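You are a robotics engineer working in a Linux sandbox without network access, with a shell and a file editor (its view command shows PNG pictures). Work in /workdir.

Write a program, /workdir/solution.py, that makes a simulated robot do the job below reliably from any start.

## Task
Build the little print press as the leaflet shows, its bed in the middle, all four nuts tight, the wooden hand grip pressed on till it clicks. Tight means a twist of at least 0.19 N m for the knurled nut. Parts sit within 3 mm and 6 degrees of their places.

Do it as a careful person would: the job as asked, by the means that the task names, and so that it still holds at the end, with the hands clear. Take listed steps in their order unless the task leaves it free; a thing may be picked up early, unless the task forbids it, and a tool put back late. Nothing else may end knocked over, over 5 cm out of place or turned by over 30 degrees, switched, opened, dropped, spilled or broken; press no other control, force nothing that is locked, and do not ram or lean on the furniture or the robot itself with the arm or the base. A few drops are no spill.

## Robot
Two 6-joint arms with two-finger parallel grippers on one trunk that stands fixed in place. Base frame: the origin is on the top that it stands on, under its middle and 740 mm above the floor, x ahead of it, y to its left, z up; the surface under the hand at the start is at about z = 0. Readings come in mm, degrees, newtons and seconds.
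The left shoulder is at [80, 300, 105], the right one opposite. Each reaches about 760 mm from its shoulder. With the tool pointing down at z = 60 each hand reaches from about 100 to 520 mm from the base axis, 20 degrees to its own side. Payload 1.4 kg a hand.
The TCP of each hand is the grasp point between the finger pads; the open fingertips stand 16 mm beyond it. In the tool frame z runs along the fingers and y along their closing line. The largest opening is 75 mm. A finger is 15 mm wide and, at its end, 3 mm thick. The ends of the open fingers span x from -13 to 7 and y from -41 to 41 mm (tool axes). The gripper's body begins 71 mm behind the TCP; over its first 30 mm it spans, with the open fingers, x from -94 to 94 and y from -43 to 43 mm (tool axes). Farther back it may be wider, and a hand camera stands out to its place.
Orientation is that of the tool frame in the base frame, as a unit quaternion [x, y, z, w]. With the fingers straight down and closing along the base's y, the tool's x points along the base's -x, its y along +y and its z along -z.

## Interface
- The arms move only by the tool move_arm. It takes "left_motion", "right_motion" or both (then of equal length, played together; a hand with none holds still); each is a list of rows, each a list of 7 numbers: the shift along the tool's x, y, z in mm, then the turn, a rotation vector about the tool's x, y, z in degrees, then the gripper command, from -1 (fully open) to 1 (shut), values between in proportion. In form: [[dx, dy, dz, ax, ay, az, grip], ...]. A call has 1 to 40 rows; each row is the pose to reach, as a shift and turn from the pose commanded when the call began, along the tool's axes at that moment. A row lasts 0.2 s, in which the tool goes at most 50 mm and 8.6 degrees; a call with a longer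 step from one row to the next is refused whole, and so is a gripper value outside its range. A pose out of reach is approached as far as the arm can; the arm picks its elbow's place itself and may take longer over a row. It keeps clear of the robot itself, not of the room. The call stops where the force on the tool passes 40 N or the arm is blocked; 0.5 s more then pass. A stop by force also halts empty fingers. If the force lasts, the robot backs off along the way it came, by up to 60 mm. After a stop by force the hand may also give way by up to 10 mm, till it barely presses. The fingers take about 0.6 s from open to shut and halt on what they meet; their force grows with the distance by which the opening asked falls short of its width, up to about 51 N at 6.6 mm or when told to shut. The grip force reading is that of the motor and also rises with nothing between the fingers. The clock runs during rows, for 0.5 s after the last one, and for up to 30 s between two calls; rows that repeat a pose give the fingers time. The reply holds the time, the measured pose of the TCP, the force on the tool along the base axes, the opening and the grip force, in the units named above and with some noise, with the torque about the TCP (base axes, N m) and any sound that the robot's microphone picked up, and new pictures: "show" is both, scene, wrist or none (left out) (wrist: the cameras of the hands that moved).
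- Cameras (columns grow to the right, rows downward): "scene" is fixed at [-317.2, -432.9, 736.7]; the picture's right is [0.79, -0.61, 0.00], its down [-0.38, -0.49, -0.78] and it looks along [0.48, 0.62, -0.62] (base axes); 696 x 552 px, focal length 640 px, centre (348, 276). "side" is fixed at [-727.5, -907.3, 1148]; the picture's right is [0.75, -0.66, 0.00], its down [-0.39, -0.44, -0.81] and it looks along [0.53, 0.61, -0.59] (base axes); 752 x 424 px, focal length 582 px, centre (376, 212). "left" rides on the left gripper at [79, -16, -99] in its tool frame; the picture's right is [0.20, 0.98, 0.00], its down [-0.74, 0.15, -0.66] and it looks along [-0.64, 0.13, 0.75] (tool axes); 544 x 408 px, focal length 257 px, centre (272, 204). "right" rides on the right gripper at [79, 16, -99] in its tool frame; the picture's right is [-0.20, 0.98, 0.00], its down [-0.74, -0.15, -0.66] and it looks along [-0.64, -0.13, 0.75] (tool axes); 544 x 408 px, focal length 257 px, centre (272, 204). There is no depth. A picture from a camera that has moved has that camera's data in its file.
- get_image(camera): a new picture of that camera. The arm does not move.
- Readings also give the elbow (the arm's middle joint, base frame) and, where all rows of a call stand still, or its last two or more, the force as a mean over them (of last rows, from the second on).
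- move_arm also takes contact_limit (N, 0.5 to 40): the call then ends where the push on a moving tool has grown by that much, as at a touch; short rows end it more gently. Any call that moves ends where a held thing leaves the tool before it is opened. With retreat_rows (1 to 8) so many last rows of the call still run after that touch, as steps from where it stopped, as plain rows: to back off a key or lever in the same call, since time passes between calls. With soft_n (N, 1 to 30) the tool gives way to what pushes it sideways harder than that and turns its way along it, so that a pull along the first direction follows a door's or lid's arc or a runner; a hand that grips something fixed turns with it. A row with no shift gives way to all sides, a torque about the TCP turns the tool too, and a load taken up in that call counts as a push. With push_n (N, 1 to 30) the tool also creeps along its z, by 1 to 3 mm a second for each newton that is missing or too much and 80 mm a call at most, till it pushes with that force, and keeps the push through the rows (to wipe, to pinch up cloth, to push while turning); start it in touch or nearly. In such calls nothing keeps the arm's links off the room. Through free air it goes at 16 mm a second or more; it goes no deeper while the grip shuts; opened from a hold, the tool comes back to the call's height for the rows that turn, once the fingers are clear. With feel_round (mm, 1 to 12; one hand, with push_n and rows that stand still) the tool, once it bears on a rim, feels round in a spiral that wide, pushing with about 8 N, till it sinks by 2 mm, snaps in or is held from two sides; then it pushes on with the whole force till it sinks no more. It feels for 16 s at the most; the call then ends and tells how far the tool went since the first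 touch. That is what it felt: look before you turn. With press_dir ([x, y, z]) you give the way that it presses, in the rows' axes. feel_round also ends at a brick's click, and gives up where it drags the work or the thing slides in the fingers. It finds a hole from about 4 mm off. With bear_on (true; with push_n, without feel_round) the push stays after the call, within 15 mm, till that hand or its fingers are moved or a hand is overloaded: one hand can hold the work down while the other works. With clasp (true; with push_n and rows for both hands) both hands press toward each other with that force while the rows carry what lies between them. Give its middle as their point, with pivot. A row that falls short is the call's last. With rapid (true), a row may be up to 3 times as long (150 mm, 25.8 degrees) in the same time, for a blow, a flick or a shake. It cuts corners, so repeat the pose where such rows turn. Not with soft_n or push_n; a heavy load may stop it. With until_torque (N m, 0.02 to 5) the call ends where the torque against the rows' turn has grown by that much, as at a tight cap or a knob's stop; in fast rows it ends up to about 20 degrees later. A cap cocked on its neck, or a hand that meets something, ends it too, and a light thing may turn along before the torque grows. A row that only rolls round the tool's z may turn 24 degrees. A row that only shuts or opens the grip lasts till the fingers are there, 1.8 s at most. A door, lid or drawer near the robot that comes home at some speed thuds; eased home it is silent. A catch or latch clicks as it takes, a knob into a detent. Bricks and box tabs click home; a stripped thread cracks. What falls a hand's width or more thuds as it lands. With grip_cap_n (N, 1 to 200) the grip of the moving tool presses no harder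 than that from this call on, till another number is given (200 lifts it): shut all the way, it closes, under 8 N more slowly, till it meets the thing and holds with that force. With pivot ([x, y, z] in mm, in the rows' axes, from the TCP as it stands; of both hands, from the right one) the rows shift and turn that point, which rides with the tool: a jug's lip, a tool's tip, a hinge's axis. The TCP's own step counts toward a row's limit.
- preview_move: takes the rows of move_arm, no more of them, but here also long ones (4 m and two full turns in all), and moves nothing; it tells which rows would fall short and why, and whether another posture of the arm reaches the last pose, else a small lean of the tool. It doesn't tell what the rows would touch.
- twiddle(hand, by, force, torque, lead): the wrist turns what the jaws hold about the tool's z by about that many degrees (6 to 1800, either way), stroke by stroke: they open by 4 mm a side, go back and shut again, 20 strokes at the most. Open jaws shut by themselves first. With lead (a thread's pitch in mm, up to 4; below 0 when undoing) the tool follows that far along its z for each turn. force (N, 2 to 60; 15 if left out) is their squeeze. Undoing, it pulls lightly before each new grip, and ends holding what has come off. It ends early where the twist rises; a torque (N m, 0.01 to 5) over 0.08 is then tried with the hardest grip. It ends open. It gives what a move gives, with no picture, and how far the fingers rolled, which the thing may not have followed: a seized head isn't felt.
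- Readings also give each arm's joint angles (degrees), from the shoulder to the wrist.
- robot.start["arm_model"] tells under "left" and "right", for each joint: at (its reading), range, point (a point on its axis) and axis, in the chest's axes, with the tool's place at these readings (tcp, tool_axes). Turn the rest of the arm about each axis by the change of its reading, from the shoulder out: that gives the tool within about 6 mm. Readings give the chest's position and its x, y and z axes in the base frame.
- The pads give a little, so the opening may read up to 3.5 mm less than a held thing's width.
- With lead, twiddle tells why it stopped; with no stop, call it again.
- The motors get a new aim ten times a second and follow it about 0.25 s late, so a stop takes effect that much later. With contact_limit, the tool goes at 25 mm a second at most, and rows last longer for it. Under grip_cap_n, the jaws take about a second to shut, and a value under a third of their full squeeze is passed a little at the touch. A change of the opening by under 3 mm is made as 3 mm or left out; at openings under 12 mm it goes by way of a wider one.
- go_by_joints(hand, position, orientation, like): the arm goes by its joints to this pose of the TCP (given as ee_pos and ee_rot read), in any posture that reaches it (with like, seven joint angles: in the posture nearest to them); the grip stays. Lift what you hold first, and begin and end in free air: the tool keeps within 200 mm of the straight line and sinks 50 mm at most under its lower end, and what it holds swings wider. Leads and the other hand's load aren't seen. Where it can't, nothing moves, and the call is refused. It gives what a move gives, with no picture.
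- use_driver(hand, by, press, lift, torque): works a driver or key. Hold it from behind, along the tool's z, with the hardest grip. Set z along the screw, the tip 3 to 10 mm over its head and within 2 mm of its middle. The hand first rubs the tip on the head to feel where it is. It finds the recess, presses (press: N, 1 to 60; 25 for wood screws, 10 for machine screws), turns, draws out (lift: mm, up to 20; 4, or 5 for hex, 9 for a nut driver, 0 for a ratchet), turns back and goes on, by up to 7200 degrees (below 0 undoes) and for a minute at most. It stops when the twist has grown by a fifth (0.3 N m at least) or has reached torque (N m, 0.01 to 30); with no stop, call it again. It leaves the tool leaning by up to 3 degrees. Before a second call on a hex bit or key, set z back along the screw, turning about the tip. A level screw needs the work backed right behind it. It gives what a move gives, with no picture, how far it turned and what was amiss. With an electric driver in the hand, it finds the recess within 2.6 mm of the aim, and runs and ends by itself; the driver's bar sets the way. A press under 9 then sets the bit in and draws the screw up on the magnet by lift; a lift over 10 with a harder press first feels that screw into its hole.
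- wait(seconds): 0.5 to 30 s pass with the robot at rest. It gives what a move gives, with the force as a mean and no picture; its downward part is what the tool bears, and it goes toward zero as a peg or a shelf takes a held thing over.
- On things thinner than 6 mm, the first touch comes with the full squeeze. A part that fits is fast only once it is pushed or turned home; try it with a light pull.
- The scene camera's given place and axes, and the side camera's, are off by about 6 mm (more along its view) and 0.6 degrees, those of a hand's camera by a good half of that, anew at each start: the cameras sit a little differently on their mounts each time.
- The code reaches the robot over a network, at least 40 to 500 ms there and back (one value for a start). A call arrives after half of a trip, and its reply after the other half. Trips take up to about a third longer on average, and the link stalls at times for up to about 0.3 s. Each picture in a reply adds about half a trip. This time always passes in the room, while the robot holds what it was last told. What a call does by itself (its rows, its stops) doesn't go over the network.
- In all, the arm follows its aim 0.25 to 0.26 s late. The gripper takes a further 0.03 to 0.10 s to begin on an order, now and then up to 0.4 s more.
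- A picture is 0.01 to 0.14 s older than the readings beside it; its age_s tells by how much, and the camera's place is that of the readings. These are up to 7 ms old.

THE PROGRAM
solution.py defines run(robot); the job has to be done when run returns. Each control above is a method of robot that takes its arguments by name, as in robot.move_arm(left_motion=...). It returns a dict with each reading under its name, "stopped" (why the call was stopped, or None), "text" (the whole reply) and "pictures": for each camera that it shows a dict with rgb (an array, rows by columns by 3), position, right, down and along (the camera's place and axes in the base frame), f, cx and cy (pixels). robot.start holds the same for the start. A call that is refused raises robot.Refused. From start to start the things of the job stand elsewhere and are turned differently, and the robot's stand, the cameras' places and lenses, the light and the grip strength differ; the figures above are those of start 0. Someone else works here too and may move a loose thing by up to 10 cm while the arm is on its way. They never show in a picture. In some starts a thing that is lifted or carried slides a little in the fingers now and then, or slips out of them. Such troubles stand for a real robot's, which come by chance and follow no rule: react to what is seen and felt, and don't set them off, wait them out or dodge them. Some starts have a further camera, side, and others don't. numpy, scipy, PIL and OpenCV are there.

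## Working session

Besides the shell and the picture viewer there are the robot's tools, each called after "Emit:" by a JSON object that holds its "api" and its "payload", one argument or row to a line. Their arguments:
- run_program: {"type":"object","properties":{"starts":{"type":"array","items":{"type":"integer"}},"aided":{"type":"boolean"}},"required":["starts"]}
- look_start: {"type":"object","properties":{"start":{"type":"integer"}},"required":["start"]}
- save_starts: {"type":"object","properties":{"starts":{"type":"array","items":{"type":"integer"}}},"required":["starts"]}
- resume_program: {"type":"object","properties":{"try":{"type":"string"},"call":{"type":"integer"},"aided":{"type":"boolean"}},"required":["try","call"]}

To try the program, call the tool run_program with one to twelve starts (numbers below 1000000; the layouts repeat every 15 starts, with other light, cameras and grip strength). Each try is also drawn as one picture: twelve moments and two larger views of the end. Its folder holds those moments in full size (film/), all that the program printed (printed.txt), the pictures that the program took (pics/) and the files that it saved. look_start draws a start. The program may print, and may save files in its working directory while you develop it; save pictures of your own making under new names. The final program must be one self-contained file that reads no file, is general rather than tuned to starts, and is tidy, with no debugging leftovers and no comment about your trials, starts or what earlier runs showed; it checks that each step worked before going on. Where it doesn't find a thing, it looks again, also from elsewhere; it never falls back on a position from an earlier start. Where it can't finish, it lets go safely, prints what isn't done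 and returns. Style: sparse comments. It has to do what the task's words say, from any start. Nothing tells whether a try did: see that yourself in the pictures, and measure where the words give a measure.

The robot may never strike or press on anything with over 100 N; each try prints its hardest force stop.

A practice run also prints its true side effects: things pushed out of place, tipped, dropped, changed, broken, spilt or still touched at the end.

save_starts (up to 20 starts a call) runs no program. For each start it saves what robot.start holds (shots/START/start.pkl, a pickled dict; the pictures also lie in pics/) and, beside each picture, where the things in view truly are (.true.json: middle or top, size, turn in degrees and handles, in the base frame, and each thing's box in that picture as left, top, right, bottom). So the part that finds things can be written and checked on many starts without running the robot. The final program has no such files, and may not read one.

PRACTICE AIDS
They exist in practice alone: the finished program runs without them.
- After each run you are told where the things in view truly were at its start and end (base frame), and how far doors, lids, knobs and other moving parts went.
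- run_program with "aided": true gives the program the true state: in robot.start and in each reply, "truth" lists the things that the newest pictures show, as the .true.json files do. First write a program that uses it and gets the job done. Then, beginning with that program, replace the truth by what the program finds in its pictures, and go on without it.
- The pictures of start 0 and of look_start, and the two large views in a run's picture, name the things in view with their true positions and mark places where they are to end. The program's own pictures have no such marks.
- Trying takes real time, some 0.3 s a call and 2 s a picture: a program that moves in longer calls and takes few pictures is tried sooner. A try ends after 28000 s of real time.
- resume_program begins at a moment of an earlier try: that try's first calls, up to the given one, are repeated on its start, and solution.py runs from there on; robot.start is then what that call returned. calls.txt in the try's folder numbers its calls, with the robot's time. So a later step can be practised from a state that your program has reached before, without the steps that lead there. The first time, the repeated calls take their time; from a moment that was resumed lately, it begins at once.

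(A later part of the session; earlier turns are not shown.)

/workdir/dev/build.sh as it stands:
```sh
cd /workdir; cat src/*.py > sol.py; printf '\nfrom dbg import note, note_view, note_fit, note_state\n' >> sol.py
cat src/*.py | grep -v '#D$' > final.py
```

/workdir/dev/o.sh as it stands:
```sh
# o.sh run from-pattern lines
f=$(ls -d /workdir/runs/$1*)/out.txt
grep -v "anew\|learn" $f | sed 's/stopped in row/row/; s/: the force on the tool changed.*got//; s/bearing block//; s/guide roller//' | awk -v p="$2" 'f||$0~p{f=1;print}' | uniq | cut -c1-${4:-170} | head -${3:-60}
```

```bash
cd /workdir && cat src/h_job.py
```

```text
# ---------------------------------------------------------------- the job

class Job:
    def __init__(self, robot):
        self.robot, self.scene = robot, Scene(robot)
        self.survey = Survey(self.scene)
        self.seats = {kind: list(kind.seats) for kind in PARTS}

    # -- getting about

    def travel(self, arm, goal):
        """Take the arm to these joint angles on a clear way, with the other arm parked."""
        self.park(self.scene.other(arm))
        self.drive(arm, goal)

    def park(self, arm):
        if np.abs(arm.q - park_joints(arm)).max() > 8:
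            self.drive(arm, park_joints(arm))

    def drive(self, arm, goal):
        for _ in range(3):
            room, hand = self.scene.room(arm), arm.hand(max(arm.gap, arm.opening))
            stops = next(filter(arm.may, itertools.islice(room.routes(arm.q, goal, hand), 12)), None)
            arrived = stops is not None and arm.follow(stops)
            note("no way", arm.side, stops is None, arm.q, goal) if not arrived else None  #D
            arm.check_hold()
            if arrived:
                return
            self.edge_out(arm, room, hand)
        raise Trouble("no clear way for the arm")

    def edge_out(self, arm, room, hand):
        """Make a short move to where there is more room, upward if that will do."""
        steps = joints(arm.foot, np.array([shift(*RNG.normal((0, 0, 6), 11)) @ arm.at @ exp6(np.r_[0, 0, 0, RNG.normal(0, 0.05, 3)])
                                           for _ in range(80)]))
        steps = [q for q in steps if leeway(arm.foot, q - room.offset) > 1.5 and np.abs(q - arm.q).max() < 20]
        steps.sort(key=lambda q: -sum(room.clearance(p, hand) for p in ((arm.q + q) / 2, q)) - frames(arm.foot, q)[-1][2, 3] / 2)
        for q in steps[:8]:
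            if arm.may([arm.q, q]):
                arm.follow([arm.q, q])
                return

    # -- looking

    def start(self):
        scene = self.scene
        for name, picture in self.robot.start["pictures"].items():
            if name not in ("left", "right"):
                scene.glance(picture)
        for arm in scene.arms:
            calibrated = scene.calibrate(arm)
            arm.follow([arm.q, park_joints(arm)])
            if not calibrated:
                scene.calibrate(arm)
        self.overlook()
        self.explore(lambda: not scene.missing(), 20)

    def overlook(self):
        self.scene.glance(self.robot.get_image(camera="scene")["pictures"]["scene"])

    def explore(self, enough, limit):
        scene = self.scene
        for _ in range(limit):
            choice = None if enough() else self.survey.next_view()
            if choice is None:
                break
            arm, q = choice
            arm.opening = OPEN
            try:
                self.travel(arm, q)
            except Trouble as trouble:
                print(f"Trouble: {trouble}.")
            view = scene.look(arm)
            scene.leaflet.vote(view, view.free > 0)
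            scene.scan(arm, view, scene.things)
            self.survey.mark(arm, view)

    def find_base(self, arm, view):
        scene = self.scene
        if not scene.measure(arm, view, scene.base, lying_doubt(BASE, 0.3, 0.15), lying_doubt(BASE, 8, 4), least=0.45):
            scene.base.sure = False
            scene.search(arm, view)
            self.survey.start_over()
            raise Trouble("the base is not where it was")

    def follow(self, arm, view, kind, *slides):
        """Measure the bed or the brass roller, which have play on the press."""
        thing = self.scene.of(kind)[0]
        found = self.scene.measure(arm, view, thing, *(spread((mm, 0.5, 0.3), (0.2, 0.2, 0.4)) for mm in slides), least=0.6)
        thing.local = flat(*thing.local[:2, 3], thing.seat[2, 3], heading(thing.local))
        return found

    def sight(self, arm, base=True):
        """Measure the held thing, and the base with it."""
        scene, thing = self.scene, arm.load
        view = scene.look(arm)
        arm.check_hold()
        if base:
            self.find_base(arm, view)
            if thing.kind in BEARERS:
                self.follow(arm, view, BEARERS[thing.kind], 0.7)
        if not scene.measure(arm, view, thing, *(held_doubt(thing, mm) for mm in (1, 4, 12)), least=0.5):
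            thing.sure = False
            raise Trouble(f"the {thing.kind.name} cannot be made out in the hand")

    def target(self, kind, seat):
        """A seat as it truly is: it goes with the part that bears it."""
        if kind not in BEARERS:
            return seat
        bearer = self.scene.of(BEARERS[kind])[0]
        return bearer.local @ inv(bearer.seat) @ seat

    def offset(self, thing, seat):
        """How far a part's ends are from their places at most, as last seen."""
        ends = [(side * thing.kind.span, 0, 0) for side in (1, -1)]
        return np.abs(carry(inv(self.scene.base.at @ self.target(thing.kind, seat)) @ thing.at, ends) - ends).max(0)

    def tilt(self, thing):
        return np.degrees(np.arccos(min(1, (inv(self.scene.base.at) @ thing.at)[2, 2])))

    # -- picking up and putting down

    def pick(self, move):
        """Take the thing as planned. Tells False where it has to be planned anew."""
        scene, source = self.scene, move.source
        arm, thing, kind, planned = source.arm, source.thing, source.kind, source.at @ move.take
        arm.opening = OPEN
        self.travel(arm, joints(arm.foot, planned @ move.grip @ shift(z=-source.standoff)))
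        view = scene.look(arm)
        if kind.family in scene.fallen and thing.nearest > 230 and not thing.parent:
            # From afar, the ways in which it may lie are hard to tell apart.
            thing.sure, thing.nearest = False, 0
            scene.search(arm, view)
            if thing not in scene.things:
                scene.things[-1].nearest = 0
                return False
        thing.sure = scene.measure(arm, view, thing, spread(2, 2) if thing.parent else lying_doubt(kind, 4, 4))
        scene.scan(arm, view, [t for t in scene.things if t is not thing and apart(t.at, planned)[0] < 110 + t.kind.size / 2])
        if not thing.sure or apart(thing.at, planned)[0] > 15:
            self.survey.start_over()
            return False
        reach = on_table(arm, kind, thing.at, scene.room(arm, [thing]), [move.grip], source.pinch)
        turns = [apart(thing.at @ m, planned)[1] for m, _ in reach.turns]
        if min(turns) > 15 or not np.isfinite(reach.cost(0, np.argmin(turns))):
            return False
        at = thing.at @ reach.turns[np.argmin(turns)][0]
        self.grasp(reach, at @ move.grip)
        lift = LIFT if thing.parent is None else POST_TOP + 17 + kind.rise - at[2, 3]
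        held = inv(arm.at) @ at
        thing.local, thing.parent, arm.load = shift(held[0, 3], 0, held[2, 3]) @ pose(move.grip[:3, :3].T), arm, thing
        arm.line(shift(z=lift) @ arm.at, 8)
        arm.check_hold()
        return True

    def grasp(self, reach, tool):
        """From the standoff, close the fingers on a part."""
        arm, kind, opening, back = reach.arm, reach.kind, reach.opening, tool @ shift(z=-reach.standoff)
        arm.fingers(opening)
        if not arm.may([arm.q] + [joints(arm.foot, tool @ shift(z=-d)) for d in (30, 0)]):
            raise Trouble(f"the arm's own body is in the way to the {kind.name}")
        arm.line(tool @ shift(z=-30))
        arm.settle(tool @ shift(z=-30), 1.5, tool[:3, 2], tries=2)
        if not arm.line(tool, 8, contact_limit=8):
            short = -(inv(tool) @ arm.at)[2, 3]
            if short > 7:
                arm.line(back)
                raise Trouble(f"the fingers met something on the way to the {kind.name}")
            tool = tool @ shift(z=-short - 1.5)
        arm.settle(tool, 0.8, tool[:3, 0], tries=2)
        arm.fingers(0)
        note("GRIP", kind.name, "gap", arm.gap, "off", log6(inv(tool) @ arm.at)[:3])  #D
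        if not arm.holds(kind):
            arm.fingers(opening)
            arm.line(back)
            raise Trouble(f"the fingers missed the {kind.name}")

    def let_go(self, arm, parent, local):
        thing, arm.load = arm.load, None
        thing.parent, thing.local = parent, local
        arm.fingers(min(OPEN, thing.kind.width + 7))

    def put_down(self, goal, put):
        arm, thing, at = goal.arm, goal.arm.load, goal.at @ put
        self.travel(arm, joints(arm.foot, shift(z=LIFT) @ at @ inv(thing.local)))
        if thing.sure:
            planned = thing.local
            self.sight(arm, base=False)
            reach = on_table(arm, thing.kind, goal.at, self.scene.room(arm), [inv(thing.local)], turns=[(put, 0)])
            reach.margin = -2
            if np.hypot(*apart(planned, thing.local)) > 3 and not np.isfinite(reach.cost(0, 0)):
                raise Slip(f"the {thing.kind.name} has slid in the fingers")
            arm.line(shift(z=8) @ at @ inv(thing.local))
            arm.settle(shift(z=8) @ at @ inv(thing.local), 2, tries=1)
        aloft = carry(at, thing.kind.hull[:, :3])[:, 2].min() > 8
        arm.line(shift(z=0 if aloft else -4) @ at @ inv(thing.local), 2, contact_limit=4, free=False)
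        thing.sure &= arm.holds(thing.kind)
        self.let_go(arm, None, shift(*(thing.at - at)[:2, 3]) @ goal.at)
        arm.fingers(min(OPEN, thing.kind.width + 2 * PLAY))
        arm.line(arm.at @ shift(z=-STANDOFF))
        thing.kind, thing.eye, thing.nearest = goal.rest, None, 0 if goal.rest is thing.kind else np.inf

    def lay_down(self, arm):
        """Put the held thing on the table, wherever this grip allows."""
        thing, room = arm.load, self.scene.room(arm, parked=True)
        ways = thing.kind.ways_down(thing.kind)
        for count, at in enumerate(itertools.islice(free_places(self.scene, thing, thing.kind), 900)):
            goal = on_table(arm, thing.kind, at, room, [inv(thing.local)], turns=ways)
            cost, put = goal.best(0)
            if cost < 1 + count / 25:
                return self.put_down(goal, put)
        raise Trouble(f"no place to put the {thing.kind.name} down")

    def empty(self, arm):
        """After trouble: lay down what the hand still holds, or note that it fell."""
        thing = arm.load
        for _ in range(3):
            if arm.load and arm.gap > 3:
                thing.sure &= arm.holds(thing.kind)
                try:
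                    self.lay_down(arm)
                except Trouble as trouble:
                    print(f"Trouble: {trouble}.")
        if arm.load:
            if arm.gap > 3:
                arm.line(shift(z=-thing.at[2, 3]) @ arm.at, 4, contact_limit=5, free=False)
            self.let_go(arm, None, flat(*thing.at[:2, 3], thing.kind.rise, heading(thing.at)))
            thing.sure, thing.eye = False, None
            arm.line(arm.at @ shift(z=-25))
        if not thing.sure:
            self.scene.fallen.add(thing.kind.family)
            self.survey.start_over()
            self.overlook()

    def carry_out(self, move):
        """Make a planned move. Where a grip or a way of putting fails, it is chosen less readily from then on."""
        source, goal = move.source, move.goal
        tool = source.at @ move.take @ move.grip
        try:
            if self.pick(move):
                tool = goal.at @ move.put @ move.grip
                if goal.seat is None:
                    self.put_down(goal, move.put)
                else:
                    self.deliver(goal.arm, goal.seat, move.put)
        except Trouble as trouble:
            if not isinstance(trouble, Slip):
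                source.arm.failed.append(tool)
            raise

    # -- fitting

    def insert(self, arm, seat):
        """Bring the held part onto its guides and along them, till it is nearly on its seat."""
        base, thing, kind = self.scene.base, arm.load, arm.load.kind
        way, rise = way_in(kind, seat)
        goal, slack = STOPS.get(kind, (0.0, np.clip(kind.entry / 2.5, 2.5, 8)))

        def tool(distance, nudge=np.eye(4)):
            return base.at @ shift(*(way * distance)) @ self.target(kind, seat) @ nudge @ inv(thing.local)

        def distance():
            return (inv(base.at) @ thing.at - self.target(kind, seat))[:3, 3] @ way

        def fits():
            reach = on_press(arm, kind, base, seat, self.scene.room(arm), [inv(thing.local)])
            reach.margin = -2
            return np.isfinite(reach.cost(0, 0))

        self.travel(arm, joints(arm.foot, tool(rise)))
        self.sight(arm)
        if rise > kind.entry + 25:
            arm.settle(tool(rise), 2, tries=2)
        # One camera judges least well along its line of sight: later tries go mostly that way.
        for attempt, u in enumerate((0, 0, 1, -1, 2, -2, 0, 1.4, -1.4, 3, -3, 0.7, -0.7)):
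            if not fits():
                raise Trouble(f"the {kind.name} has slid in the fingers")
            v, yaw = RNG.uniform(-1, 1, 2) * min(1.5, 0.2 * attempt)
            nudge = shift(0, v, u) if kind is WHEEL else flat(u, v, 0, yaw)
            arm.line(tool(kind.entry + 5), 8)
            self.sight(arm)
            ends = carry(thing.local, [(side * kind.span, 0, 0) for side in (1, -1)])
            miss = arm.settle(tool(kind.entry + 2.5, nudge), 0.65, base.at[:3, :3] @ way, ends)
            first = max(goal - 1.5, kind.entry - 7)
            arm.line(tool(first, nudge), 2, contact_limit=5, free=False)
            note("peck", kind.name, "miss", miss, "dist", distance(), "aim", first, arm.force)  #D
            arm.check_hold()
            if distance() < max(first + 3, 2.6):
                for _ in range(3):
                    if distance() > goal + 8:
                        arm.line(tool(goal + 5), 5, contact_limit=8, free=False)
                if goal - 0.5 < distance() < goal + 8:
                    arm.line(tool(goal - 1.5), 2, contact_limit=4, free=False)
                self.sight(arm)
                note("down", kind.name, distance(), self.offset(thing, seat), arm.force, self.tilt(thing))  #D
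                # A part that is well within its guides slides the last bit by itself.
                limits = np.where(np.abs(way) > 0.5, slack, 2.5 if kind.entry < 10 or kind.rolls and kind is not WHEEL else 6)
                if np.all(self.offset(thing, shift(*(way * goal)) @ seat) < limits) and (kind is not LINO or self.tilt(thing) < 2):
                    return
        raise Trouble(f"the {kind.name} does not go onto its guides")

    def deliver(self, arm, seat, put):
        """Put the held part on its guides and let go."""
        scene, thing, kind = self.scene, arm.load, arm.load.kind
        way, rise = way_in(kind, seat)
        try:
            self.insert(arm, seat @ put)
        except Trouble as trouble:
            away = (inv(scene.base.at) @ thing.at - seat)[:3, 3]
            if np.linalg.norm(away - way * (away @ way)) > 12 or away @ way > rise + 10:
                raise
            if arm.gap > 3:
                arm.line(shift(*scene.base.at[:3, :3] @ way * (rise - away @ way)) @ arm.at, 6)
                raise
            print(f"Trouble: {trouble}.")
            scene.fallen.add(kind)
        self.let_go(arm, scene.base, shift(*way * STOPS.get(kind, (0.0,))[0]) @ self.target(kind, seat))
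        thing.seat, thing.sure = seat, True
        arm.line(arm.at @ shift(z=-50) if kind is WHEEL else shift(z=rise - STOPS.get(kind, (0.0,))[0]) @ arm.at, 10)
        arm.fingers(OPEN if kind is not NUT else NUT.width + 12)
        if kind is NUT and kind not in scene.fallen:
            return
        view = scene.look(arm)
        self.find_base(arm, view)
        if kind in BEARERS:
            self.follow(arm, view, BEARERS[kind], 0.7)
        thing.sure = scene.measure(arm, view, thing, spread(1.5, 1), spread(5, 5), least=0.5)
        note("inspect", kind.name, thing.sure, log6(inv(self.target(kind, seat)) @ thing.local)[:3], self.offset(thing, seat), self.tilt(thing))  #D
        if not thing.sure:
            scene.fallen.add(kind)
            self.survey.start_over()

    def finish(self, thing):
        """Complete the step for a part that is on its guides. Tells False where it sits badly."""
        kind, seat, off = thing.kind, thing.seat, self.offset(thing, thing.seat)
        if kind is NUT:
            self.fasten(thing, seat)
        elif kind is WHEEL:
            self.clamp(thing, seat)
        elif np.any(off > (2.6, 2.6, 3)) or kind is LINO and self.tilt(thing) > 1.5:
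            return False
        thing.local = flat(*thing.local[:2, 3], seat[2, 3], heading(thing.local)) if kind in (BED, BRASS) else self.target(kind, seat)
        thing.done = True
        if kind is BRASS:
            self.seats[WHEEL] = [other for other in WHEEL.seats if other[0, 0] * seat[0, 0] > 0]
        return True

    def fasten(self, nut, seat):
        """Run a nut down with a light grip that slips when it seats, then tighten it."""
        scene, wide, squeeze = self.scene, NUT.width + 12, 1.6
        arm, tools = longest_stroke(scene, nut)
        angle = 10 * (len(tools) - 1)
        note("stroke", arm.side, angle, np.degrees(np.arccos(-tools[0][2, 2])))  #D

        def at(tool, z=0.0):
            return shift(*nut.at[:3, 3] + z * UP) @ tool

        def sweep(opening, poses, free):
            arm.opening = opening
            reads = [arm.as_read(joints(arm.foot, tool)) for tool in poses]
            arm.play([arm.sent] + reads[:-1:2] + reads[-1:], 45, 22, free, rapid=True)

        def height():
            view = scene.look(arm)
            self.find_base(arm, view)
            if not scene.measure(arm, view, nut, spread((0.1, 0.1, 2), 0.1), least=0.4):
                nut.sure = False
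                raise Trouble("the nut is not on its post")
            return nut.local[2, 3] - seat[2, 3]

        arm.opening = wide
        self.travel(arm, joints(arm.foot, at(tools[0], 18)))
        left = height()
        arm.line(at(tools[0]))
        arm.settle(at(tools[0]), 1, tries=2)
        for _ in range(16):
            before, seated = left, left < 0.3
            for _ in range(0 if seated else int(np.ceil(400 / angle))):
                sweep(NUT.width - squeeze, [at(tool, -1.2 * i / len(tools)) for i, tool in enumerate(tools)], False)
                seated = arm.moment[2] > 0.17
                note("S", arm.gap, arm.force, arm.moment)  #D
                nut.local = shift(z=-LEAD * angle / 360 * (not seated)) @ nut.local
                sweep(wide, [at(tool) for tool in tools[::-1]], True)
                if seated:
                    break
            left = height()
            note("left", left, seated)  #D
            if (seated or left < 0.3) and self.tighten(arm, at(tools[0]), nut, angle):
                arm.line(shift(z=25) @ arm.at)
                if height() > 2.5:
                    raise Trouble("a nut is stuck on its thread")
                return
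            squeeze = min(4.0, squeeze + 0.5 * (before - left < 0.4))
        raise Trouble("a nut does not run down")

    def tighten(self, arm, tool, nut, limit):
        """Turn a nut in small steps with a full grip. Tells whether it came tight within the limit."""
        arm.settle(tool, 1, tries=2)
        idle = max(0.0, arm.moment[2])
        arm.fingers(0)
        centre, start, angle, twists = shift(*carry(arm.read @ inv(arm.at), nut.at[:3, 3])), arm.sent, 0.0, [0.0]

        def tight():
            return sum(twists[-2:]) / 2 >= TIGHT or sum(twists[-6:]) / 6 >= 0.8 * TIGHT

        while angle < limit and not tight():
            angle += np.clip((TIGHT - twists[-1]) / 0.03, 2.5, 6 + len(twists))
            arm.play([centre @ turn(2, -angle) @ inv(centre) @ start], free=False)
            twists.append(arm.moment[2] - idle)
        note("T", idle, angle, np.array(twists))  #D
        # Let the wrist unwind before the fingers open.
        arm.play([centre @ turn(2, 2.5 - angle) @ inv(centre) @ start], free=False)
        arm.fingers(NUT.width + 12)
        if angle >= limit:
            arm.line(tool, 20, 8)
        return tight()

    def clamp(self, wheel, seat):
        """Squeeze the wheel home against the yoke, so that the loose base is not pushed."""
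        scene = self.scene
        for _, arm, grip in clamps(scene, seat)[:4]:
            def tool(distance):
                return scene.base.at @ seat @ grip @ shift(z=-distance)

            arm.opening = CLAMP
            self.travel(arm, joints(arm.foot, tool(40)))
            self.find_base(arm, scene.look(arm))
            arm.settle(tool(25), 1, tries=2)
            arm.line(tool(0), 4, contact_limit=6)
            arm.settle(tool(0), 0.8, tries=3)
            arm.heard = ""
            for force in (12, 30, 200):
                arm.fingers(0, grip_cap_n=force)
                note("squeeze", force, arm.gap)  #D
            arm.fingers(CLAMP)
            arm.line(tool(50))
            view = scene.look(arm)
            self.find_base(arm, view)
            seen = scene.measure(arm, view, wheel, spread((2, 0.3, 0.3), 1), least=0.4)
            left = (inv(seat) @ wheel.local)[0, 3]
            note("wheel", seen, left)  #D
            if "snap" in arm.heard or "click" in arm.heard:
                return
        raise Trouble("the hand grip does not click home")

    def centre_bed(self):
        """Check that the bed is in the middle, and slide it there by one end if it is not."""
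        scene, bed = self.scene, self.scene.of(BED)[0]

        def astray():
            view = scene.look(arm)
            self.find_base(arm, view)
            if not self.follow(arm, view, BED, 2.5, 12):
                raise Trouble("the bed cannot be made out")
            scene.of(LINO)[0].local = self.target(LINO, LINO.seats[0])
            note("BED", bed.local[1, 3], arm.force)  #D
            return bed.local[1, 3]

        for _ in range(5):
            reaches = [on_table(arm, BED_ENDS, bed.at, scene.room(arm, [bed], parked=True), opening=63) for arm in scene.arms]
            move = best_move([(reach, reach) for reach in reaches])
            if move is None:
                raise Trouble("no way to the bed's ends")
            arm = move.source.arm
            arm.opening = OPEN
            self.travel(arm, joints(arm.foot, bed.at @ move.take @ move.grip @ shift(z=-STANDOFF)))
            off = astray()
            if abs(off) < 1.7:
                return
            self.grasp(move.source, bed.at @ move.take @ move.grip)
            try:
                for _ in range(6):
                    if abs(off) > 0.7:
                        arm.play([shift(*-off * scene.base.at[:3, 1]) @ arm.sent], 2, free=False, contact_limit=8)
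                        off = astray()
            finally:
                arm.fingers(move.source.opening)
                arm.line(arm.at @ shift(z=-STANDOFF))
        raise Trouble("the bed does not stay in the middle")

    # -- the order of things

    def advance(self, kind):
        """Do the next thing that brings a part of this kind nearer to its seat."""
        scene = self.scene

        def waiting():
            return [thing for thing in scene.of(kind) if thing.sure and not thing.done]

        self.explore(lambda: waiting() and scene.base and scene.base.sure, 12)
        if not (waiting() and scene.base and scene.base.sure):
            scene.fallen.add(kind)
            self.survey.start_over()
            raise Trouble(f"no {BASE.name if waiting() else kind.name} found")
        placed = [thing for thing in waiting() if thing.parent]
        if placed and self.finish(placed[0]):
            return
        if kind is BRASS and len(self.seats[kind]) > 1 and not placed:
            self.seats[kind] = axle_sides(scene)
        seats = [seat for seat in self.seats[kind] if not any(thing.done and thing.seat is seat for thing in scene.of(kind))]
        upright = placed or [thing for thing in waiting() if thing.kind is kind]
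        choices = [upright] * bool(upright) + [[thing] for thing in waiting() if thing.kind is not kind]
        for things, pinch in itertools.product(choices, range(3)):
            goals = seat_goals(scene, things, seats, pinch) if things is upright else turn_goals(scene, things[0], things[0].kind)
            move = plan(scene, things, goals, pinch)
            if move:
                note("PLAN", kind.name, move.source.arm.side, "cost", move.cost, "from", move.source.at[:3, 3], "to", move.goal.at[:3, 3], "grip", move.grip[:3, 3], np.degrees(np.arccos(-move.grip[2, 2])) * np.sign(-move.grip[2, 0]), move.goal.seat is not None, pinch, move.source.kind.flips)  #D
                return self.carry_out(move)
        for thing in waiting():
            thing.sure = False
        self.survey.start_over()
        raise Trouble(f"no way to take the {kind.name} to its place")

    def persist(self, step, enough, troubles):
        """Repeat a step till it is done, clearing up after each trouble."""
        for _ in range(5 * troubles):
            if enough():
                return True
            note_state(self)  #D
            try:
                step()
            except Trouble as trouble:
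                print(f"Trouble: {trouble}.")
                note("TROUBLE", trouble)  #D
                for arm in self.scene.arms:
                    if arm.load:
                        self.empty(arm)
                troubles -= 1
                if not troubles:
                    break
        return enough()

    def build(self):
        """Follow the leaflet. Returns what is not done."""
        for step, kind in enumerate(PARTS):
            # The nuts are gone over a second time, since one may ease as its neighbour is tightened.
            for _ in range(2 if kind is NUT else 1):
                for thing in self.scene.of(kind):
                    thing.done = False
                if not self.persist(lambda: self.advance(kind), lambda: sum(t.done for t in self.scene.of(kind)) == kind.count, 7 + 2 * kind.count):
                    return [kind.name for kind in PARTS[step:]]
        for _ in range(3):
            try:
                self.centre_bed()
                return []
            except Trouble as trouble:
                print(f"Trouble: {trouble}.")
        return ["bed in the middle"]


def run(robot):
    job = Job(robot)
    left = [kind.name for kind in PARTS]
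    try:
        job.start()
        left = job.build()
        for arm in job.scene.arms:
            job.park(arm)
    except Trouble as trouble:
        print(f"Trouble: {trouble}.")
    print("Not done: " + ", ".join(left) if left else "The press is built.")
```

```bash
cd /workdir && sh dev/build.sh && python dev/lint.py final.py | grep undef; cat dev/e.sh
```

```text
# e.sh run [from] [lines]: events only
sh /workdir/dev/o.sh $1 "${2:-PLAN}" 5000 | grep -v "measure\|view\|stop\|THING\|File\|~~\|  self\.\|\^^" | sed 's/ grip \[.*\] / p/' | cut -c1-${4:-120}| head -${3:-70}
```

Emit:
{"api": "run_program", "payload": {
  "starts": [60,61,62,63,66,67]
}}

```text
start 60: the program ran to its end; ended at 2134 s after 1296 calls; force stops 0; side effects: none; picture: runs/030_start60/film.png
truly, at the start (base frame, mm): press base middle [228.0, 177.0, 55.0], turned -38.0 degrees; short bearing block middle [472.0, 516.0, 11.0], turned -27.0 degrees; short bearing block middle [438.0, 357.0, 11.0], turned 109.0 degrees; tall bearing block middle [223.0, 540.0, 19.0], turned 27.0 degrees; tall bearing block middle [268.0, 354.0, 19.0], turned 97.0 degrees; yoke middle [313.0, 669.0, 10.0], turned -159.0 degrees; yoke middle [255.0, 443.0, 10.0], turned -19.0 degrees; plain steel roller middle [225.0, -15.0, 22.0], turned 90.0 degrees; brass drive roller middle [285.0, -25.0, 22.0], turned 90.0 degrees; white guide roller middle [358.0, 1.0, 11.0], turned 54.0 degrees; white guide roller middle [390.0, -15.0, 21.0], turned 90.0 degrees; press bed middle [370.0, 510.0, 17.0], turned 0.0 degrees; lino block middle [106.0, 473.0, 4.0], turned -6.0 degrees; knurled nut middle [600.0, -161.0, 8.0], turned -23.0 degrees; knurled nut middle [143.0, -82.0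, 8.0], turned 162.0 degrees; knurled nut middle [461.0, -111.0, 8.0], turned -164.0 degrees
truly, at the end (base frame, mm): press base middle [228.0, 177.0, 55.0], turned -37.0 degrees; short bearing block middle [188.0, 209.0, 25.0], turned 143.0 degrees; short bearing block middle [270.0, 145.0, 25.0], turned -37.0 degrees; tall bearing block middle [187.0, 209.0, 55.0], turned 143.0 degrees; tall bearing block middle [270.0, 145.0, 55.0], turned -37.0 degrees; yoke middle [187.0, 208.0, 85.0], turned 142.0 degrees; yoke middle [269.0, 145.0, 85.0], turned 142.0 degrees; plain steel roller middle [230.0, 177.0, 31.0], turned 94.0 degrees; brass drive roller middle [236.0, 171.0, 70.0], turned 98.0 degrees; white guide roller middle [268.0, 229.0, 38.0], turned 161.0 degrees; white guide roller middle [189.0, 125.0, 38.0], turned 116.0 degrees; press bed middle [228.0, 177.0, 48.0], turned 142.0 degrees; lino block middle [229.0, 177.0, 53.0], turned 143.0 degrees; knurled nut middle [692.0, -150.0, 11.0], turned -146.0 degrees; knurled nut middle [252.0, 123.0, 102.0], turned 123.0 degrees; knurled nut middle [170.0, 186.0, 102.0], turned -107.0 degrees
Trouble: the yoke has slid in the fingers.
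Trouble: the fingers missed the nut.
Trouble: the fingers missed the nut.
Trouble: the fingers missed the nut.
Trouble: the fingers missed the nut.
Trouble: the fingers missed the nut.
Trouble: the fingers missed the nut.
Trouble: the fingers missed the nut.
Trouble: the fingers missed the nut.
Trouble: no nut found.
Trouble: no nut found.
Trouble: no nut found.
Trouble: the fingers missed the nut.
Trouble: the fingers missed the nut.
Trouble: the fingers met something on the way to the nut.
Trouble: the fingers missed the nut.
Not done: nut, hand grip

start 61: the program ran to its end; ended at 1886 s after 1129 calls; force stops 0; side effects: none; picture: runs/030_start61/film.png
truly, at the start (base frame, mm): press base middle [199.0, -79.0, 55.0], turned -83.0 degrees; short bearing block middle [357.0, -84.0, 11.0], turned 68.0 degrees; short bearing block middle [280.0, 62.0, 11.0], turned -63.0 degrees; tall bearing block middle [-32.0, 271.0, 19.0], turned -145.0 degrees; tall bearing block middle [390.0, 223.0, 19.0], turned -30.0 degrees; yoke middle [161.0, 64.0, 10.0], turned -41.0 degrees; yoke middle [241.0, 437.0, 10.0], turned -58.0 degrees; plain steel roller middle [175.0, -265.0, 22.0], turned 90.0 degrees; brass drive roller middle [235.0, -275.0, 22.0], turned 90.0 degrees; white guide roller middle [274.0, -252.0, 11.0], turned -171.0 degrees; white guide roller middle [315.0, -249.0, 11.0], turned 167.0 degrees; press bed middle [315.0, 268.0, 17.0], turned -3.0 degrees; lino block middle [342.0, 134.0, 4.0], turned 63.0 degrees; knurled nut middle [367.0, -532.0, 8.0], turned -56.0 degrees; knurled nut middle [36.0, -423.0, 8.0], turned -10.0 degrees; knurled nut middle [433.0, -429.0, 8.0], turned -107.0 degrees
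truly, at the end (base frame, mm): press base middle [198.0, -79.0, 55.0], turned -83.0 degrees; short bearing block middle [193.0, -27.0, 25.0], turned 97.0 degrees; short bearing block middle [205.0, -132.0, 25.0], turned -83.0 degrees; tall bearing block middle [205.0, -132.0, 55.0], turned 97.0 degrees; tall bearing block middle [192.0, -27.0, 55.0], turned -84.0 degrees; yoke middle [193.0, -27.0, 85.0], turned -84.0 degrees; yoke middle [205.0, -132.0, 85.0], turned 96.0 degrees; plain steel roller middle [199.0, -81.0, 31.0], turned -74.0 degrees; brass drive roller middle [200.0, -88.0, 70.0], turned 108.0 degrees; white guide roller middle [134.0, -87.0, 38.0], turned 117.0 degrees; white guide roller middle [263.0, -71.0, 38.0], turned -171.0 degrees; press bed middle [200.0, -80.0, 48.0], turned -83.0 degrees; lino block middle [200.0, -79.0, 53.0], turned 97.0 degrees; knurled nut middle [220.0, -24.0, 102.0], turned 10.0 degrees; knurled nut middle [177.0, -134.0, 102.0], turned -25.0 degrees; knurled nut middle [232.0, -128.0, 102.0], turned -100.0 degrees
Trouble: the lino block has slipped.
The press is built.

start 62: the program ran to its end; ended at 1707 s after 1119 calls; force stops 0; side effects: none; picture: runs/030_start62/film.png
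truly, at the start (base frame, mm): press base middle [348.0, 7.0, 55.0], turned -84.0 degrees; short bearing block middle [142.0, 121.0, 11.0], turned -83.0 degrees; short bearing block middle [321.0, -106.0, 11.0], turned 81.0 degrees; tall bearing block middle [248.0, 306.0, 19.0], turned -124.0 degrees; tall bearing block middle [315.0, 122.0, 19.0], turned -95.0 degrees; yoke middle [219.0, 409.0, 10.0], turned 36.0 degrees; yoke middle [515.0, 278.0, 10.0], turned 132.0 degrees; plain steel roller middle [225.0, -215.0, 22.0], turned 90.0 degrees; brass drive roller middle [285.0, -225.0, 22.0], turned 90.0 degrees; white guide roller middle [325.0, -235.0, 11.0], turned 163.0 degrees; white guide roller middle [360.0, -217.0, 11.0], turned 8.0 degrees; press bed middle [370.0, 310.0, 17.0], turned 0.0 degrees; lino block middle [174.0, 189.0, 4.0], turned 144.0 degrees; knurled nut middle [422.0, -299.0, 8.0], turned -39.0 degrees; knurled nut middle [310.0, -467.0, 8.0], turned -163.0 degrees; knurled nut middle [414.0, -490.0, 8.0], turned 64.0 degrees
truly, at the end (base frame, mm): press base middle [349.0, 8.0, 55.0], turned -83.0 degrees; short bearing block middle [356.0, -44.0, 25.0], turned -83.0 degrees; short bearing block middle [343.0, 60.0, 25.0], turned 97.0 degrees; tall bearing block middle [356.0, -44.0, 55.0], turned -83.0 degrees; tall bearing block middle [343.0, 59.0, 55.0], turned -83.0 degrees; yoke middle [356.0, -44.0, 85.0], turned -83.0 degrees; yoke middle [343.0, 60.0, 85.0], turned 97.0 degrees; plain steel roller middle [350.0, 7.0, 31.0], turned 103.0 degrees; brass drive roller middle [351.0, -1.0, 70.0], turned 101.0 degrees; white guide roller middle [414.0, 16.0, 38.0], turned -173.0 degrees; white guide roller middle [284.0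, 0.0, 38.0], turned 7.0 degrees; press bed middle [350.0, 8.0, 48.0], turned -83.0 degrees; lino block middle [350.0, 8.0, 53.0], turned 97.0 degrees; knurled nut middle [328.0, -47.0, 102.0], turned 24.0 degrees; knurled nut middle [384.0, -40.0, 102.0], turned -165.0 degrees; knurled nut middle [315.0, 56.0, 102.0], turned 128.0 degrees
Trouble: the short bearing block has slipped.
The press is built.

start 63: the program ran to its end; ended at 1932 s after 1104 calls; force stops 0; side effects: none; picture: runs/030_start63/film.png
truly, at the start (base frame, mm): press base middle [330.0, 34.0, 55.0], turned -3.0 degrees; short bearing block middle [178.0, 31.0, 11.0], turned -22.0 degrees; short bearing block middle [465.0, 311.0, 11.0], turned -144.0 degrees; tall bearing block middle [272.0, 474.0, 19.0], turned 133.0 degrees; tall bearing block middle [455.0, 40.0, 19.0], turned -180.0 degrees; yoke middle [172.0, 271.0, 10.0], turned 127.0 degrees; yoke middle [169.0, 438.0, 10.0], turned 156.0 degrees; plain steel roller middle [225.0, -215.0, 22.0], turned 90.0 degrees; brass drive roller middle [285.0, -225.0, 22.0], turned 90.0 degrees; white guide roller middle [361.0, -203.0, 11.0], turned 42.0 degrees; white guide roller middle [390.0, -215.0, 21.0], turned 90.0 degrees; press bed middle [370.0, 310.0, 17.0], turned 0.0 degrees; lino block middle [143.0, 128.0, 4.0], turned 167.0 degrees; knurled nut middle [443.0, -386.0, 8.0], turned 100.0 degrees; knurled nut middle [387.0, -328.0, 8.0], turned -69.0 degrees; knurled nut middle [168.0, -147.0, 8.0], turned 129.0 degrees
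truly, at the end (base frame, mm): press base middle [330.0, 34.0, 55.0], turned -3.0 degrees; short bearing block middle [277.0, 37.0, 25.0], turned -3.0 degrees; short bearing block middle [382.0, 31.0, 25.0], turned 177.0 degrees; tall bearing block middle [277.0, 37.0, 55.0], turned -3.0 degrees; tall bearing block middle [382.0, 31.0, 55.0], turned 177.0 degrees; yoke middle [382.0, 32.0, 85.0], turned -3.0 degrees; yoke middle [278.0, 37.0, 85.0], turned -3.0 degrees; plain steel roller middle [330.0, 34.0, 31.0], turned 175.0 degrees; brass drive roller middle [322.0, 34.0, 70.0], turned 176.0 degrees; white guide roller middle [334.0, 99.0, 38.0], turned 87.0 degrees; white guide roller middle [327.0, -31.0, 38.0], turned 87.0 degrees; press bed middle [330.0, 34.0, 48.0], turned -3.0 degrees; lino block middle [329.0, 34.0, 53.0], turned 177.0 degrees; knurled nut middle [380.0, 4.0, 102.0], turned 84.0 degrees; knurled nut middle [277.0, 9.0, 102.0], turned -82.0 degrees; knurled nut middle [383.0, 60.0, 102.0], turned 115.0 degrees
The press is built.

start 66: the program ran to its end; ended at 1699 s after 1069 calls; force stops 0; side effects: none; picture: runs/030_start66/film.png
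truly, at the start (base frame, mm): press base middle [201.0, 27.0, 55.0], turned -111.0 degrees; short bearing block middle [141.0, -127.0, 11.0], turned 76.0 degrees; short bearing block middle [233.0, 372.0, 11.0], turned -22.0 degrees; tall bearing block middle [249.0, 224.0, 19.0], turned -63.0 degrees; yoke middle [381.0, 139.0, 10.0], turned -120.0 degrees; yoke middle [79.0, 445.0, 10.0], turned -119.0 degrees; plain steel roller middle [225.0, -215.0, 22.0], turned 90.0 degrees; brass drive roller middle [285.0, -225.0, 22.0], turned 90.0 degrees; white guide roller middle [340.0, -215.0, 21.0], turned 90.0 degrees; white guide roller middle [374.0, -235.0, 11.0], turned 169.0 degrees; press bed middle [365.0, 305.0, 17.0], turned 0.0 degrees; lino block middle [385.0, -75.0, 4.0], turned 3.0 degrees; knurled nut middle [442.0, -84.0, 8.0], turned 164.0 degrees; knurled nut middle [383.0, -440.0, 8.0], turned -120.0 degrees; knurled nut middle [308.0, -330.0, 8.0], turned 79.0 degrees; knurled nut middle [492.0, -246.0, 8.0], turned 140.0 degrees
truly, at the end (base frame, mm): press base middle [201.0, 27.0, 55.0], turned -111.0 degrees; short bearing block middle [182.0, -22.0, 25.0], turned 69.0 degrees; short bearing block middle [220.0, 76.0, 25.0], turned -111.0 degrees; tall bearing block middle [182.0, -22.0, 55.0], turned -111.0 degrees; tall bearing block middle [220.0, 75.0, 55.0], turned -112.0 degrees; yoke middle [220.0, 76.0, 85.0], turned -112.0 degrees; yoke middle [181.0, -22.0, 85.0], turned -111.0 degrees; plain steel roller middle [201.0, 26.0, 31.0], turned -112.0 degrees; brass drive roller middle [198.0, 19.0, 70.0], turned 164.0 degrees; white guide roller middle [262.0, 3.0, 38.0], turned 155.0 degrees; press bed middle [202.0, 26.0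, 48.0], turned -111.0 degrees; lino block middle [202.0, 26.0, 53.0], turned 69.0 degrees; knurled nut middle [193.0, 86.0, 102.0], turned -158.0 degrees; knurled nut middle [246.0, 65.0, 102.0], turned -86.0 degrees; knurled nut middle [156.0, -11.0, 102.0], turned 115.0 degrees; knurled nut middle [208.0, -32.0, 102.0], turned 176.0 degrees
Trouble: the fingers missed the yoke.
The press is built.

start 67: the program ran to its end; ended at 1917 s after 1321 calls; force stops 0; side effects: none; picture: runs/030_start67/film.png
truly, at the start (base frame, mm): press base middle [218.0, -70.0, 55.0], turned -88.0 degrees; short bearing block middle [267.0, 74.0, 11.0], turned 130.0 degrees; short bearing block middle [94.0, 89.0, 11.0], turned -80.0 degrees; tall bearing block middle [485.0, 192.0, 19.0], turned 31.0 degrees; tall bearing block middle [186.0, 137.0, 19.0], turned 152.0 degrees; yoke middle [223.0, 235.0, 10.0], turned 142.0 degrees; yoke middle [221.0, 350.0, 10.0], turned 39.0 degrees; plain steel roller middle [225.0, -315.0, 22.0], turned 90.0 degrees; brass drive roller middle [285.0, -325.0, 22.0], turned 90.0 degrees; white guide roller middle [325.0, -299.0, 11.0], turned -91.0 degrees; white guide roller middle [371.0, -328.0, 11.0], turned 145.0 degrees; press bed middle [370.0, 210.0, 17.0], turned 0.0 degrees; lino block middle [377.0, -2.0, 4.0], turned -100.0 degrees; knurled nut middle [481.0, -364.0, 8.0], turned 103.0 degrees; knurled nut middle [548.0, -423.0, 8.0], turned 43.0 degrees; knurled nut middle [440.0, -429.0, 8.0], turned 21.0 degrees
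truly, at the end (base frame, mm): press base middle [218.0, -70.0, 55.0], turned -88.0 degrees; short bearing block middle [216.0, -17.0, 25.0], turned 92.0 degrees; short bearing block middle [221.0, -122.0, 25.0], turned -88.0 degrees; tall bearing block middle [217.0, -17.0, 55.0], turned 92.0 degrees; tall bearing block middle [220.0, -122.0, 55.0], turned 92.0 degrees; yoke middle [217.0, -17.0, 85.0], turned 92.0 degrees; yoke middle [221.0, -121.0, 85.0], turned -88.0 degrees; plain steel roller middle [218.0, -71.0, 31.0], turned 92.0 degrees; brass drive roller middle [218.0, -60.0, 70.0], turned 179.0 degrees; white guide roller middle [283.0, -67.0, 38.0], turned -106.0 degrees; white guide roller middle [153.0, -71.0, 38.0], turned -103.0 degrees; press bed middle [219.0, -69.0, 48.0], turned 92.0 degrees; lino block middle [219.0, -69.0, 53.0], turned -88.0 degrees; knurled nut middle [192.0, -123.0, 102.0], turned 140.0 degrees; knurled nut middle [244.0, -17.0, 102.0], turned 106.0 degrees; knurled nut middle [188.0, -19.0, 102.0], turned 81.0 degrees
Trouble: the fingers missed the yoke.
The press is built.
```

```bash
cd /workdir && sh dev/e.sh 030_start60 "PLAN nut" 400 150 | grep -v "^\[[0-9]*\] S \|left \|stroke\| T " | head -120
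```

```text
[528 830] GRIP nut gap 24.60 off [-0.2  -0.57  1.1 ]
[539 843] peck nut miss 0.58 dist 7.63 aim 7.50 [ 0.9 -2.1  1. ]
[542 846] down nut 7.88 [0.49 0.36 7.88] [ 0.4  1.2 -0.8] 0.37
[551 858] S 25.00 [ 0.4 -0.9  4.5] [-0.03  0.07  0.03]
[553 864] S 25.40 [ 0.  -0.9  0.4] [-0.09 -0.06  0.02]
[555 870] S 25.40 [-1.   1.3  1.1] [-0.05 -0.05  0.02]
[559 877] S 25.00 [-0.2  0.3  4.4] [-0.03 -0.02  0.02]
[561 883] S 25.40 [-1.5 -0.8  1.2] [ 0.03 -0.04  0.06]
[563 889] S 25.40 [-0.9 -1.1  4.4] [-0.01  0.08  0.04]
[567 896] S 25.00 [-0.7 -0.6  1.8] [-0.07 -0.07  0.04]
[569 902] S 25.00 [-0.2 -2.3  4.1] [0.03 0.03 0.04]
[571 908] S 25.40 [ 0.6 -0.6  2. ] [-0.04 -0.03  0.05]
[575 915] S 25.40 [-0.6 -1.7  0.7] [ 0.01 -0.03  0.06]
[577 921] S 25.00 [ 0.1 -1.7  2.1] [0.1  0.1  0.04]
[579 927] S 25.40 [-1.3  0.1  1.7] [-0.07 -0.03  0.03]
[635 995] GRIP nut gap 25.00 off [0.85 1.04 0.84]
[649 1013] peck nut miss 0.43 dist 7.12 aim 7.50 [-1.4 -0.6 -1.2]
[652 1015] down nut 6.97 [0.19 0.03 6.97] [-1.1 -0.6 -0.2] 0.27
[663 1029] S 25.40 [-1.2 -1.3  2.6] [0.02 0.03 0.04]
[665 1035] S 25.40 [0.  0.6 0.6] [-0.05 -0.04  0.07]
[667 1041] S 25.00 [ 2.4 -1.5  1.1] [0.08 0.13 0.03]
[671 1048] S 25.40 [ 0.  -1.4  1. ] [0.01 0.07 0.03]
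[673 1054] S 25.40 [-1.6  0.4  0.1] [-0.07 -0.1   0.03]
[675 1060] S 25.00 [0.4 0.8 0.5] [-0.05  0.05  0.04]
[679 1067] S 25.00 [0.  0.  0.5] [ 0.01 -0.06  0.04]
[681 1073] S 25.40 [ 1.5 -1.1  0.9] [-0.01  0.01  0.03]
[683 1079] S 25.00 [ 0.3 -1.7  0.8] [-0.01 -0.06  0.03]
[687 1086] S 25.00 [-1.2 -0.1  1.5] [-0.1   0.02  0.04]
[689 1092] S 25.40 [ 0.3 -1.3  1.6] [-0.05  0.02  0.04]
[691 1098] S 25.40 [ 0.1 -0.9  0.6] [-0.04 -0.11  0.06]
[738 1153] PLAN nut right cost 0.88 from [ 443.78 -107.52    0.03] to [156.29 183.98  94.85] p30.00 True 0 0
[749 1169] GRIP nut gap 24.20 off [-0.21  0.58  1.19]
[760 1185] peck nut miss 0.53 dist 8.43 aim 7.50 [-0.8 -0.4  0.4]
[763 1188] down nut 8.10 [0.2  0.05 8.1 ] [-1.1 -0.7 -0.9] 0.51
[776 1210] S 25.00 [1.9 1.3 0.1] [ 0.04 -0.05  0.04]
[778 1216] S 25.40 [2.8 2.3 0.6] [-0.03  0.   -0.02]
[780 1222] S 25.00 [ 0.1 -0.8  0.9] [0.03 0.   0.04]
[784 1230] S 25.40 [ 2.9  0.1 -0.3] [ 0.03 -0.02  0.07]
[786 1236] S 25.40 [ 2.1 -1.   0.5] [0.07 0.13 0.05]
[788 1242] S 25.00 [ 1.1  0.1 -0.7] [0.03 0.   0.04]
[792 1250] S 25.40 [0.  1.1 0.5] [-0.07 -0.1   0.04]
[794 1256] S 25.00 [-0.2 -0.2  0.2] [ 0.01 -0.06  0.06]
[796 1262] S 25.00 [ 0.   0.2 -1.2] [ 0.03 -0.11  0.05]
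[800 1270] S 25.40 [-1.7 -0.1 -0.3] [-0.04 -0.13  0.04]
[802 1276] S 25.00 [1.5 0.9 0.1] [-0.01  0.    0.05]
[804 1283] S 25.40 [ 0.7 -0.6 -0.1] [0.1  0.02 0.05]
[808 1291] S 25.40 [-0.2 -0.3  0.4] [0.02 0.01 0.07]
[810 1297] S 25.40 [ 0.6 -1.4  3. ] [0.05 0.   0.16]
[812 1304] S 25.40 [ 0.  -2.6  4.1] [-0.01  0.1   0.11]
[827 1319] PLAN nut right cost 1.59 from [ 582.03 -150.36   -0.  ] to [190.36 228.63  94.84] p40.00 True 0 0
[839 1335] GRIP nut gap 0.00 off [-0.67  0.08 -0.33]
[841 1338] TROUBLE the fingers missed the nut
[841 1338] PLAN nut right cost 1.59 from [ 582.91 -151.06   -0.02] to [190.35 228.63  94.9 ] p40.00 True 0 0
[845 1343] PLAN nut right cost 1.60 from [ 595.8  -159.5    -0.03] to [190.21 228.55  94.95] p40.00 True 0 0
[854 1352] GRIP nut gap 0.00 off [-1.08 -0.66  0.26]
[856 1356] TROUBLE the fingers missed the nut
[856 1356] PLAN nut right cost 2.03 from [ 597.91 -156.42   -0.01] to [190.24 228.51  94.98] p40.00 True 0 0
[868 1370] GRIP nut gap 0.00 off [-0.51  0.73  0.75]
[870 1373] TROUBLE the fingers missed the nut
[870 1373] PLAN nut right cost 2.48 from [ 602.86 -150.09   -0.03] to [190.31 228.41  95.04] p40.00 True 0 0
[879 1384] GRIP nut gap 0.00 off [-1.66  0.32  0.42]
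[881 1387] TROUBLE the fingers missed the nut
[881 1387] PLAN nut right cost 3.20 from [ 608.68 -154.88   -0.01] to [190.24 228.39  95.05] p40.00 True 0 0
[891 1398] GRIP nut gap 0.00 off [ 0.41 -0.08  1.77]
[893 1401] TROUBLE the fingers missed the nut
[893 1401] PLAN nut right cost 2.64 from [ 616.59 -158.81   -0.03] to [190.19 228.33  95.11] p40.00 True 0 0
[905 1415] GRIP nut gap 0.00 off [0.56 0.08 1.69]
[907 1418] TROUBLE the fingers missed the nut
[907 1418] PLAN nut right cost 3.21 from [ 621.5  -149.     -0.02] to [190.29 228.23  95.15] p40.00 True 0 0
[920 1431] GRIP nut gap 0.00 off [-0.65 -0.79  0.29]
[922 1434] TROUBLE the fingers missed the nut
[922 1434] PLAN nut right cost 3.77 from [ 626.7  -151.44   -0.01] to [190.26 228.2   95.17] p40.00 True 0 0
[934 1448] GRIP nut gap 0.00 off [-1.23  0.09 -0.01]
[936 1451] TROUBLE the fingers missed the nut
[936 1451] PLAN nut right cost 2.96 from [ 633.32 -143.24   -0.02] to [190.33 228.1   95.21] p40.00 True 0 0
[1000 1555] TROUBLE no nut found
[1060 1651] TROUBLE no nut found
[1120 1748] TROUBLE no nut found
[1140 1777] found nut [ 299.69 -621.43   -0.  ] 0.02 tumbled
[1140 1777] PLAN nut right cost 4.16 from [ 299.69 -621.43   -0.  ] to [ 310. -150.    0.] p45.00 False 0 2
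[1148 1799] PLAN nut right cost 5.40 from [ 299.65 -621.64   -0.  ] to [ 340. -120.    0.] p45.00 False 0 2
[1156 1823] PLAN nut right cost 5.33 from [ 299.42 -621.74   -0.  ] to [ 310. -210.    0.] p45.00 False 0 2
[1167 1845] GRIP nut gap 5.10 off [-34.15 -15.57  -0.65]
[1169 1848] TROUBLE the fingers missed the nut
[1169 1848] PLAN nut right cost 4.94 from [ 301.53 -620.11    0.01] to [ 310. -120.    0.] p45.00 False 0 2
[1177 1869] PLAN nut right cost 4.16 from [ 304.16 -624.02    0.01] to [ 310. -150.    0.] p45.00 False 0 2
[1185 1894] PLAN nut right cost 4.94 from [ 306.2  -627.55    0.01] to [ 310. -120.    0.] p45.00 False 0 2
[1193 1919] PLAN nut right cost 6.33 from [ 307.75 -630.71    0.01] to [ 340. -150.    0.] p45.00 False 0 2
[1201 1943] PLAN nut right cost 4.24 from [ 311.41 -635.24    0.02] to [ 310. -180.    0.] p45.00 False 0 2
[1209 1966] PLAN nut right cost 4.16 from [ 312.69 -640.08    0.01] to [ 310. -150.    0.] p45.00 False 0 2
[1217 1988] PLAN nut right cost 4.45 from [ 312.15 -640.09   -0.  ] to [ 310. -150.    0.] p45.00 False 0 2
[1229 2015] GRIP nut gap 0.00 off [-0.97 -0.34  1.02]
[1231 2018] TROUBLE the fingers missed the nut
[1231 2018] PLAN nut right cost 5.28 from [ 318.83 -646.24   -0.01] to [ 310. -120.    0.] p45.00 False 0 2
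[1239 2043] PLAN nut right cost 4.29 from [ 319.29 -646.24    0.  ] to [ 310. -180.    0.] p45.00 False 0 2
[1247 2066] found nut [ 282.35 -636.55    0.01] -0.01 
[1247 2066] PLAN nut right cost 1.63 from [ 282.35 -636.55    0.01] to [190.28 227.92  95.2 ] p40.00 True 0 0
[1255 2078] PLAN nut right cost 1.61 from [ 285.26 -635.08    0.  ] to [190.31 227.91  95.21] p40.00 True 0 0
[1263 2089] PLAN nut right cost 1.60 from [ 285.74 -634.28   -0.  ] to [190.31 227.91  95.21] p40.00 True 0 0
[1271 2100] PLAN nut right cost 1.61 from [ 286.48 -633.88    0.  ] to [190.32 227.91  95.21] p40.00 True 0 0
[1281 2114] TROUBLE the fingers met something on the way to the nut
[1281 2114] PLAN nut right cost 1.65 from [ 292.78 -637.73   -0.  ] to [190.35 227.88  95.21] p40.00 True 0 0
[1292 2126] GRIP nut gap 0.00 off [-3.12 -2.82 -1.05]
[1294 2130] TROUBLE the fingers missed the nut
```

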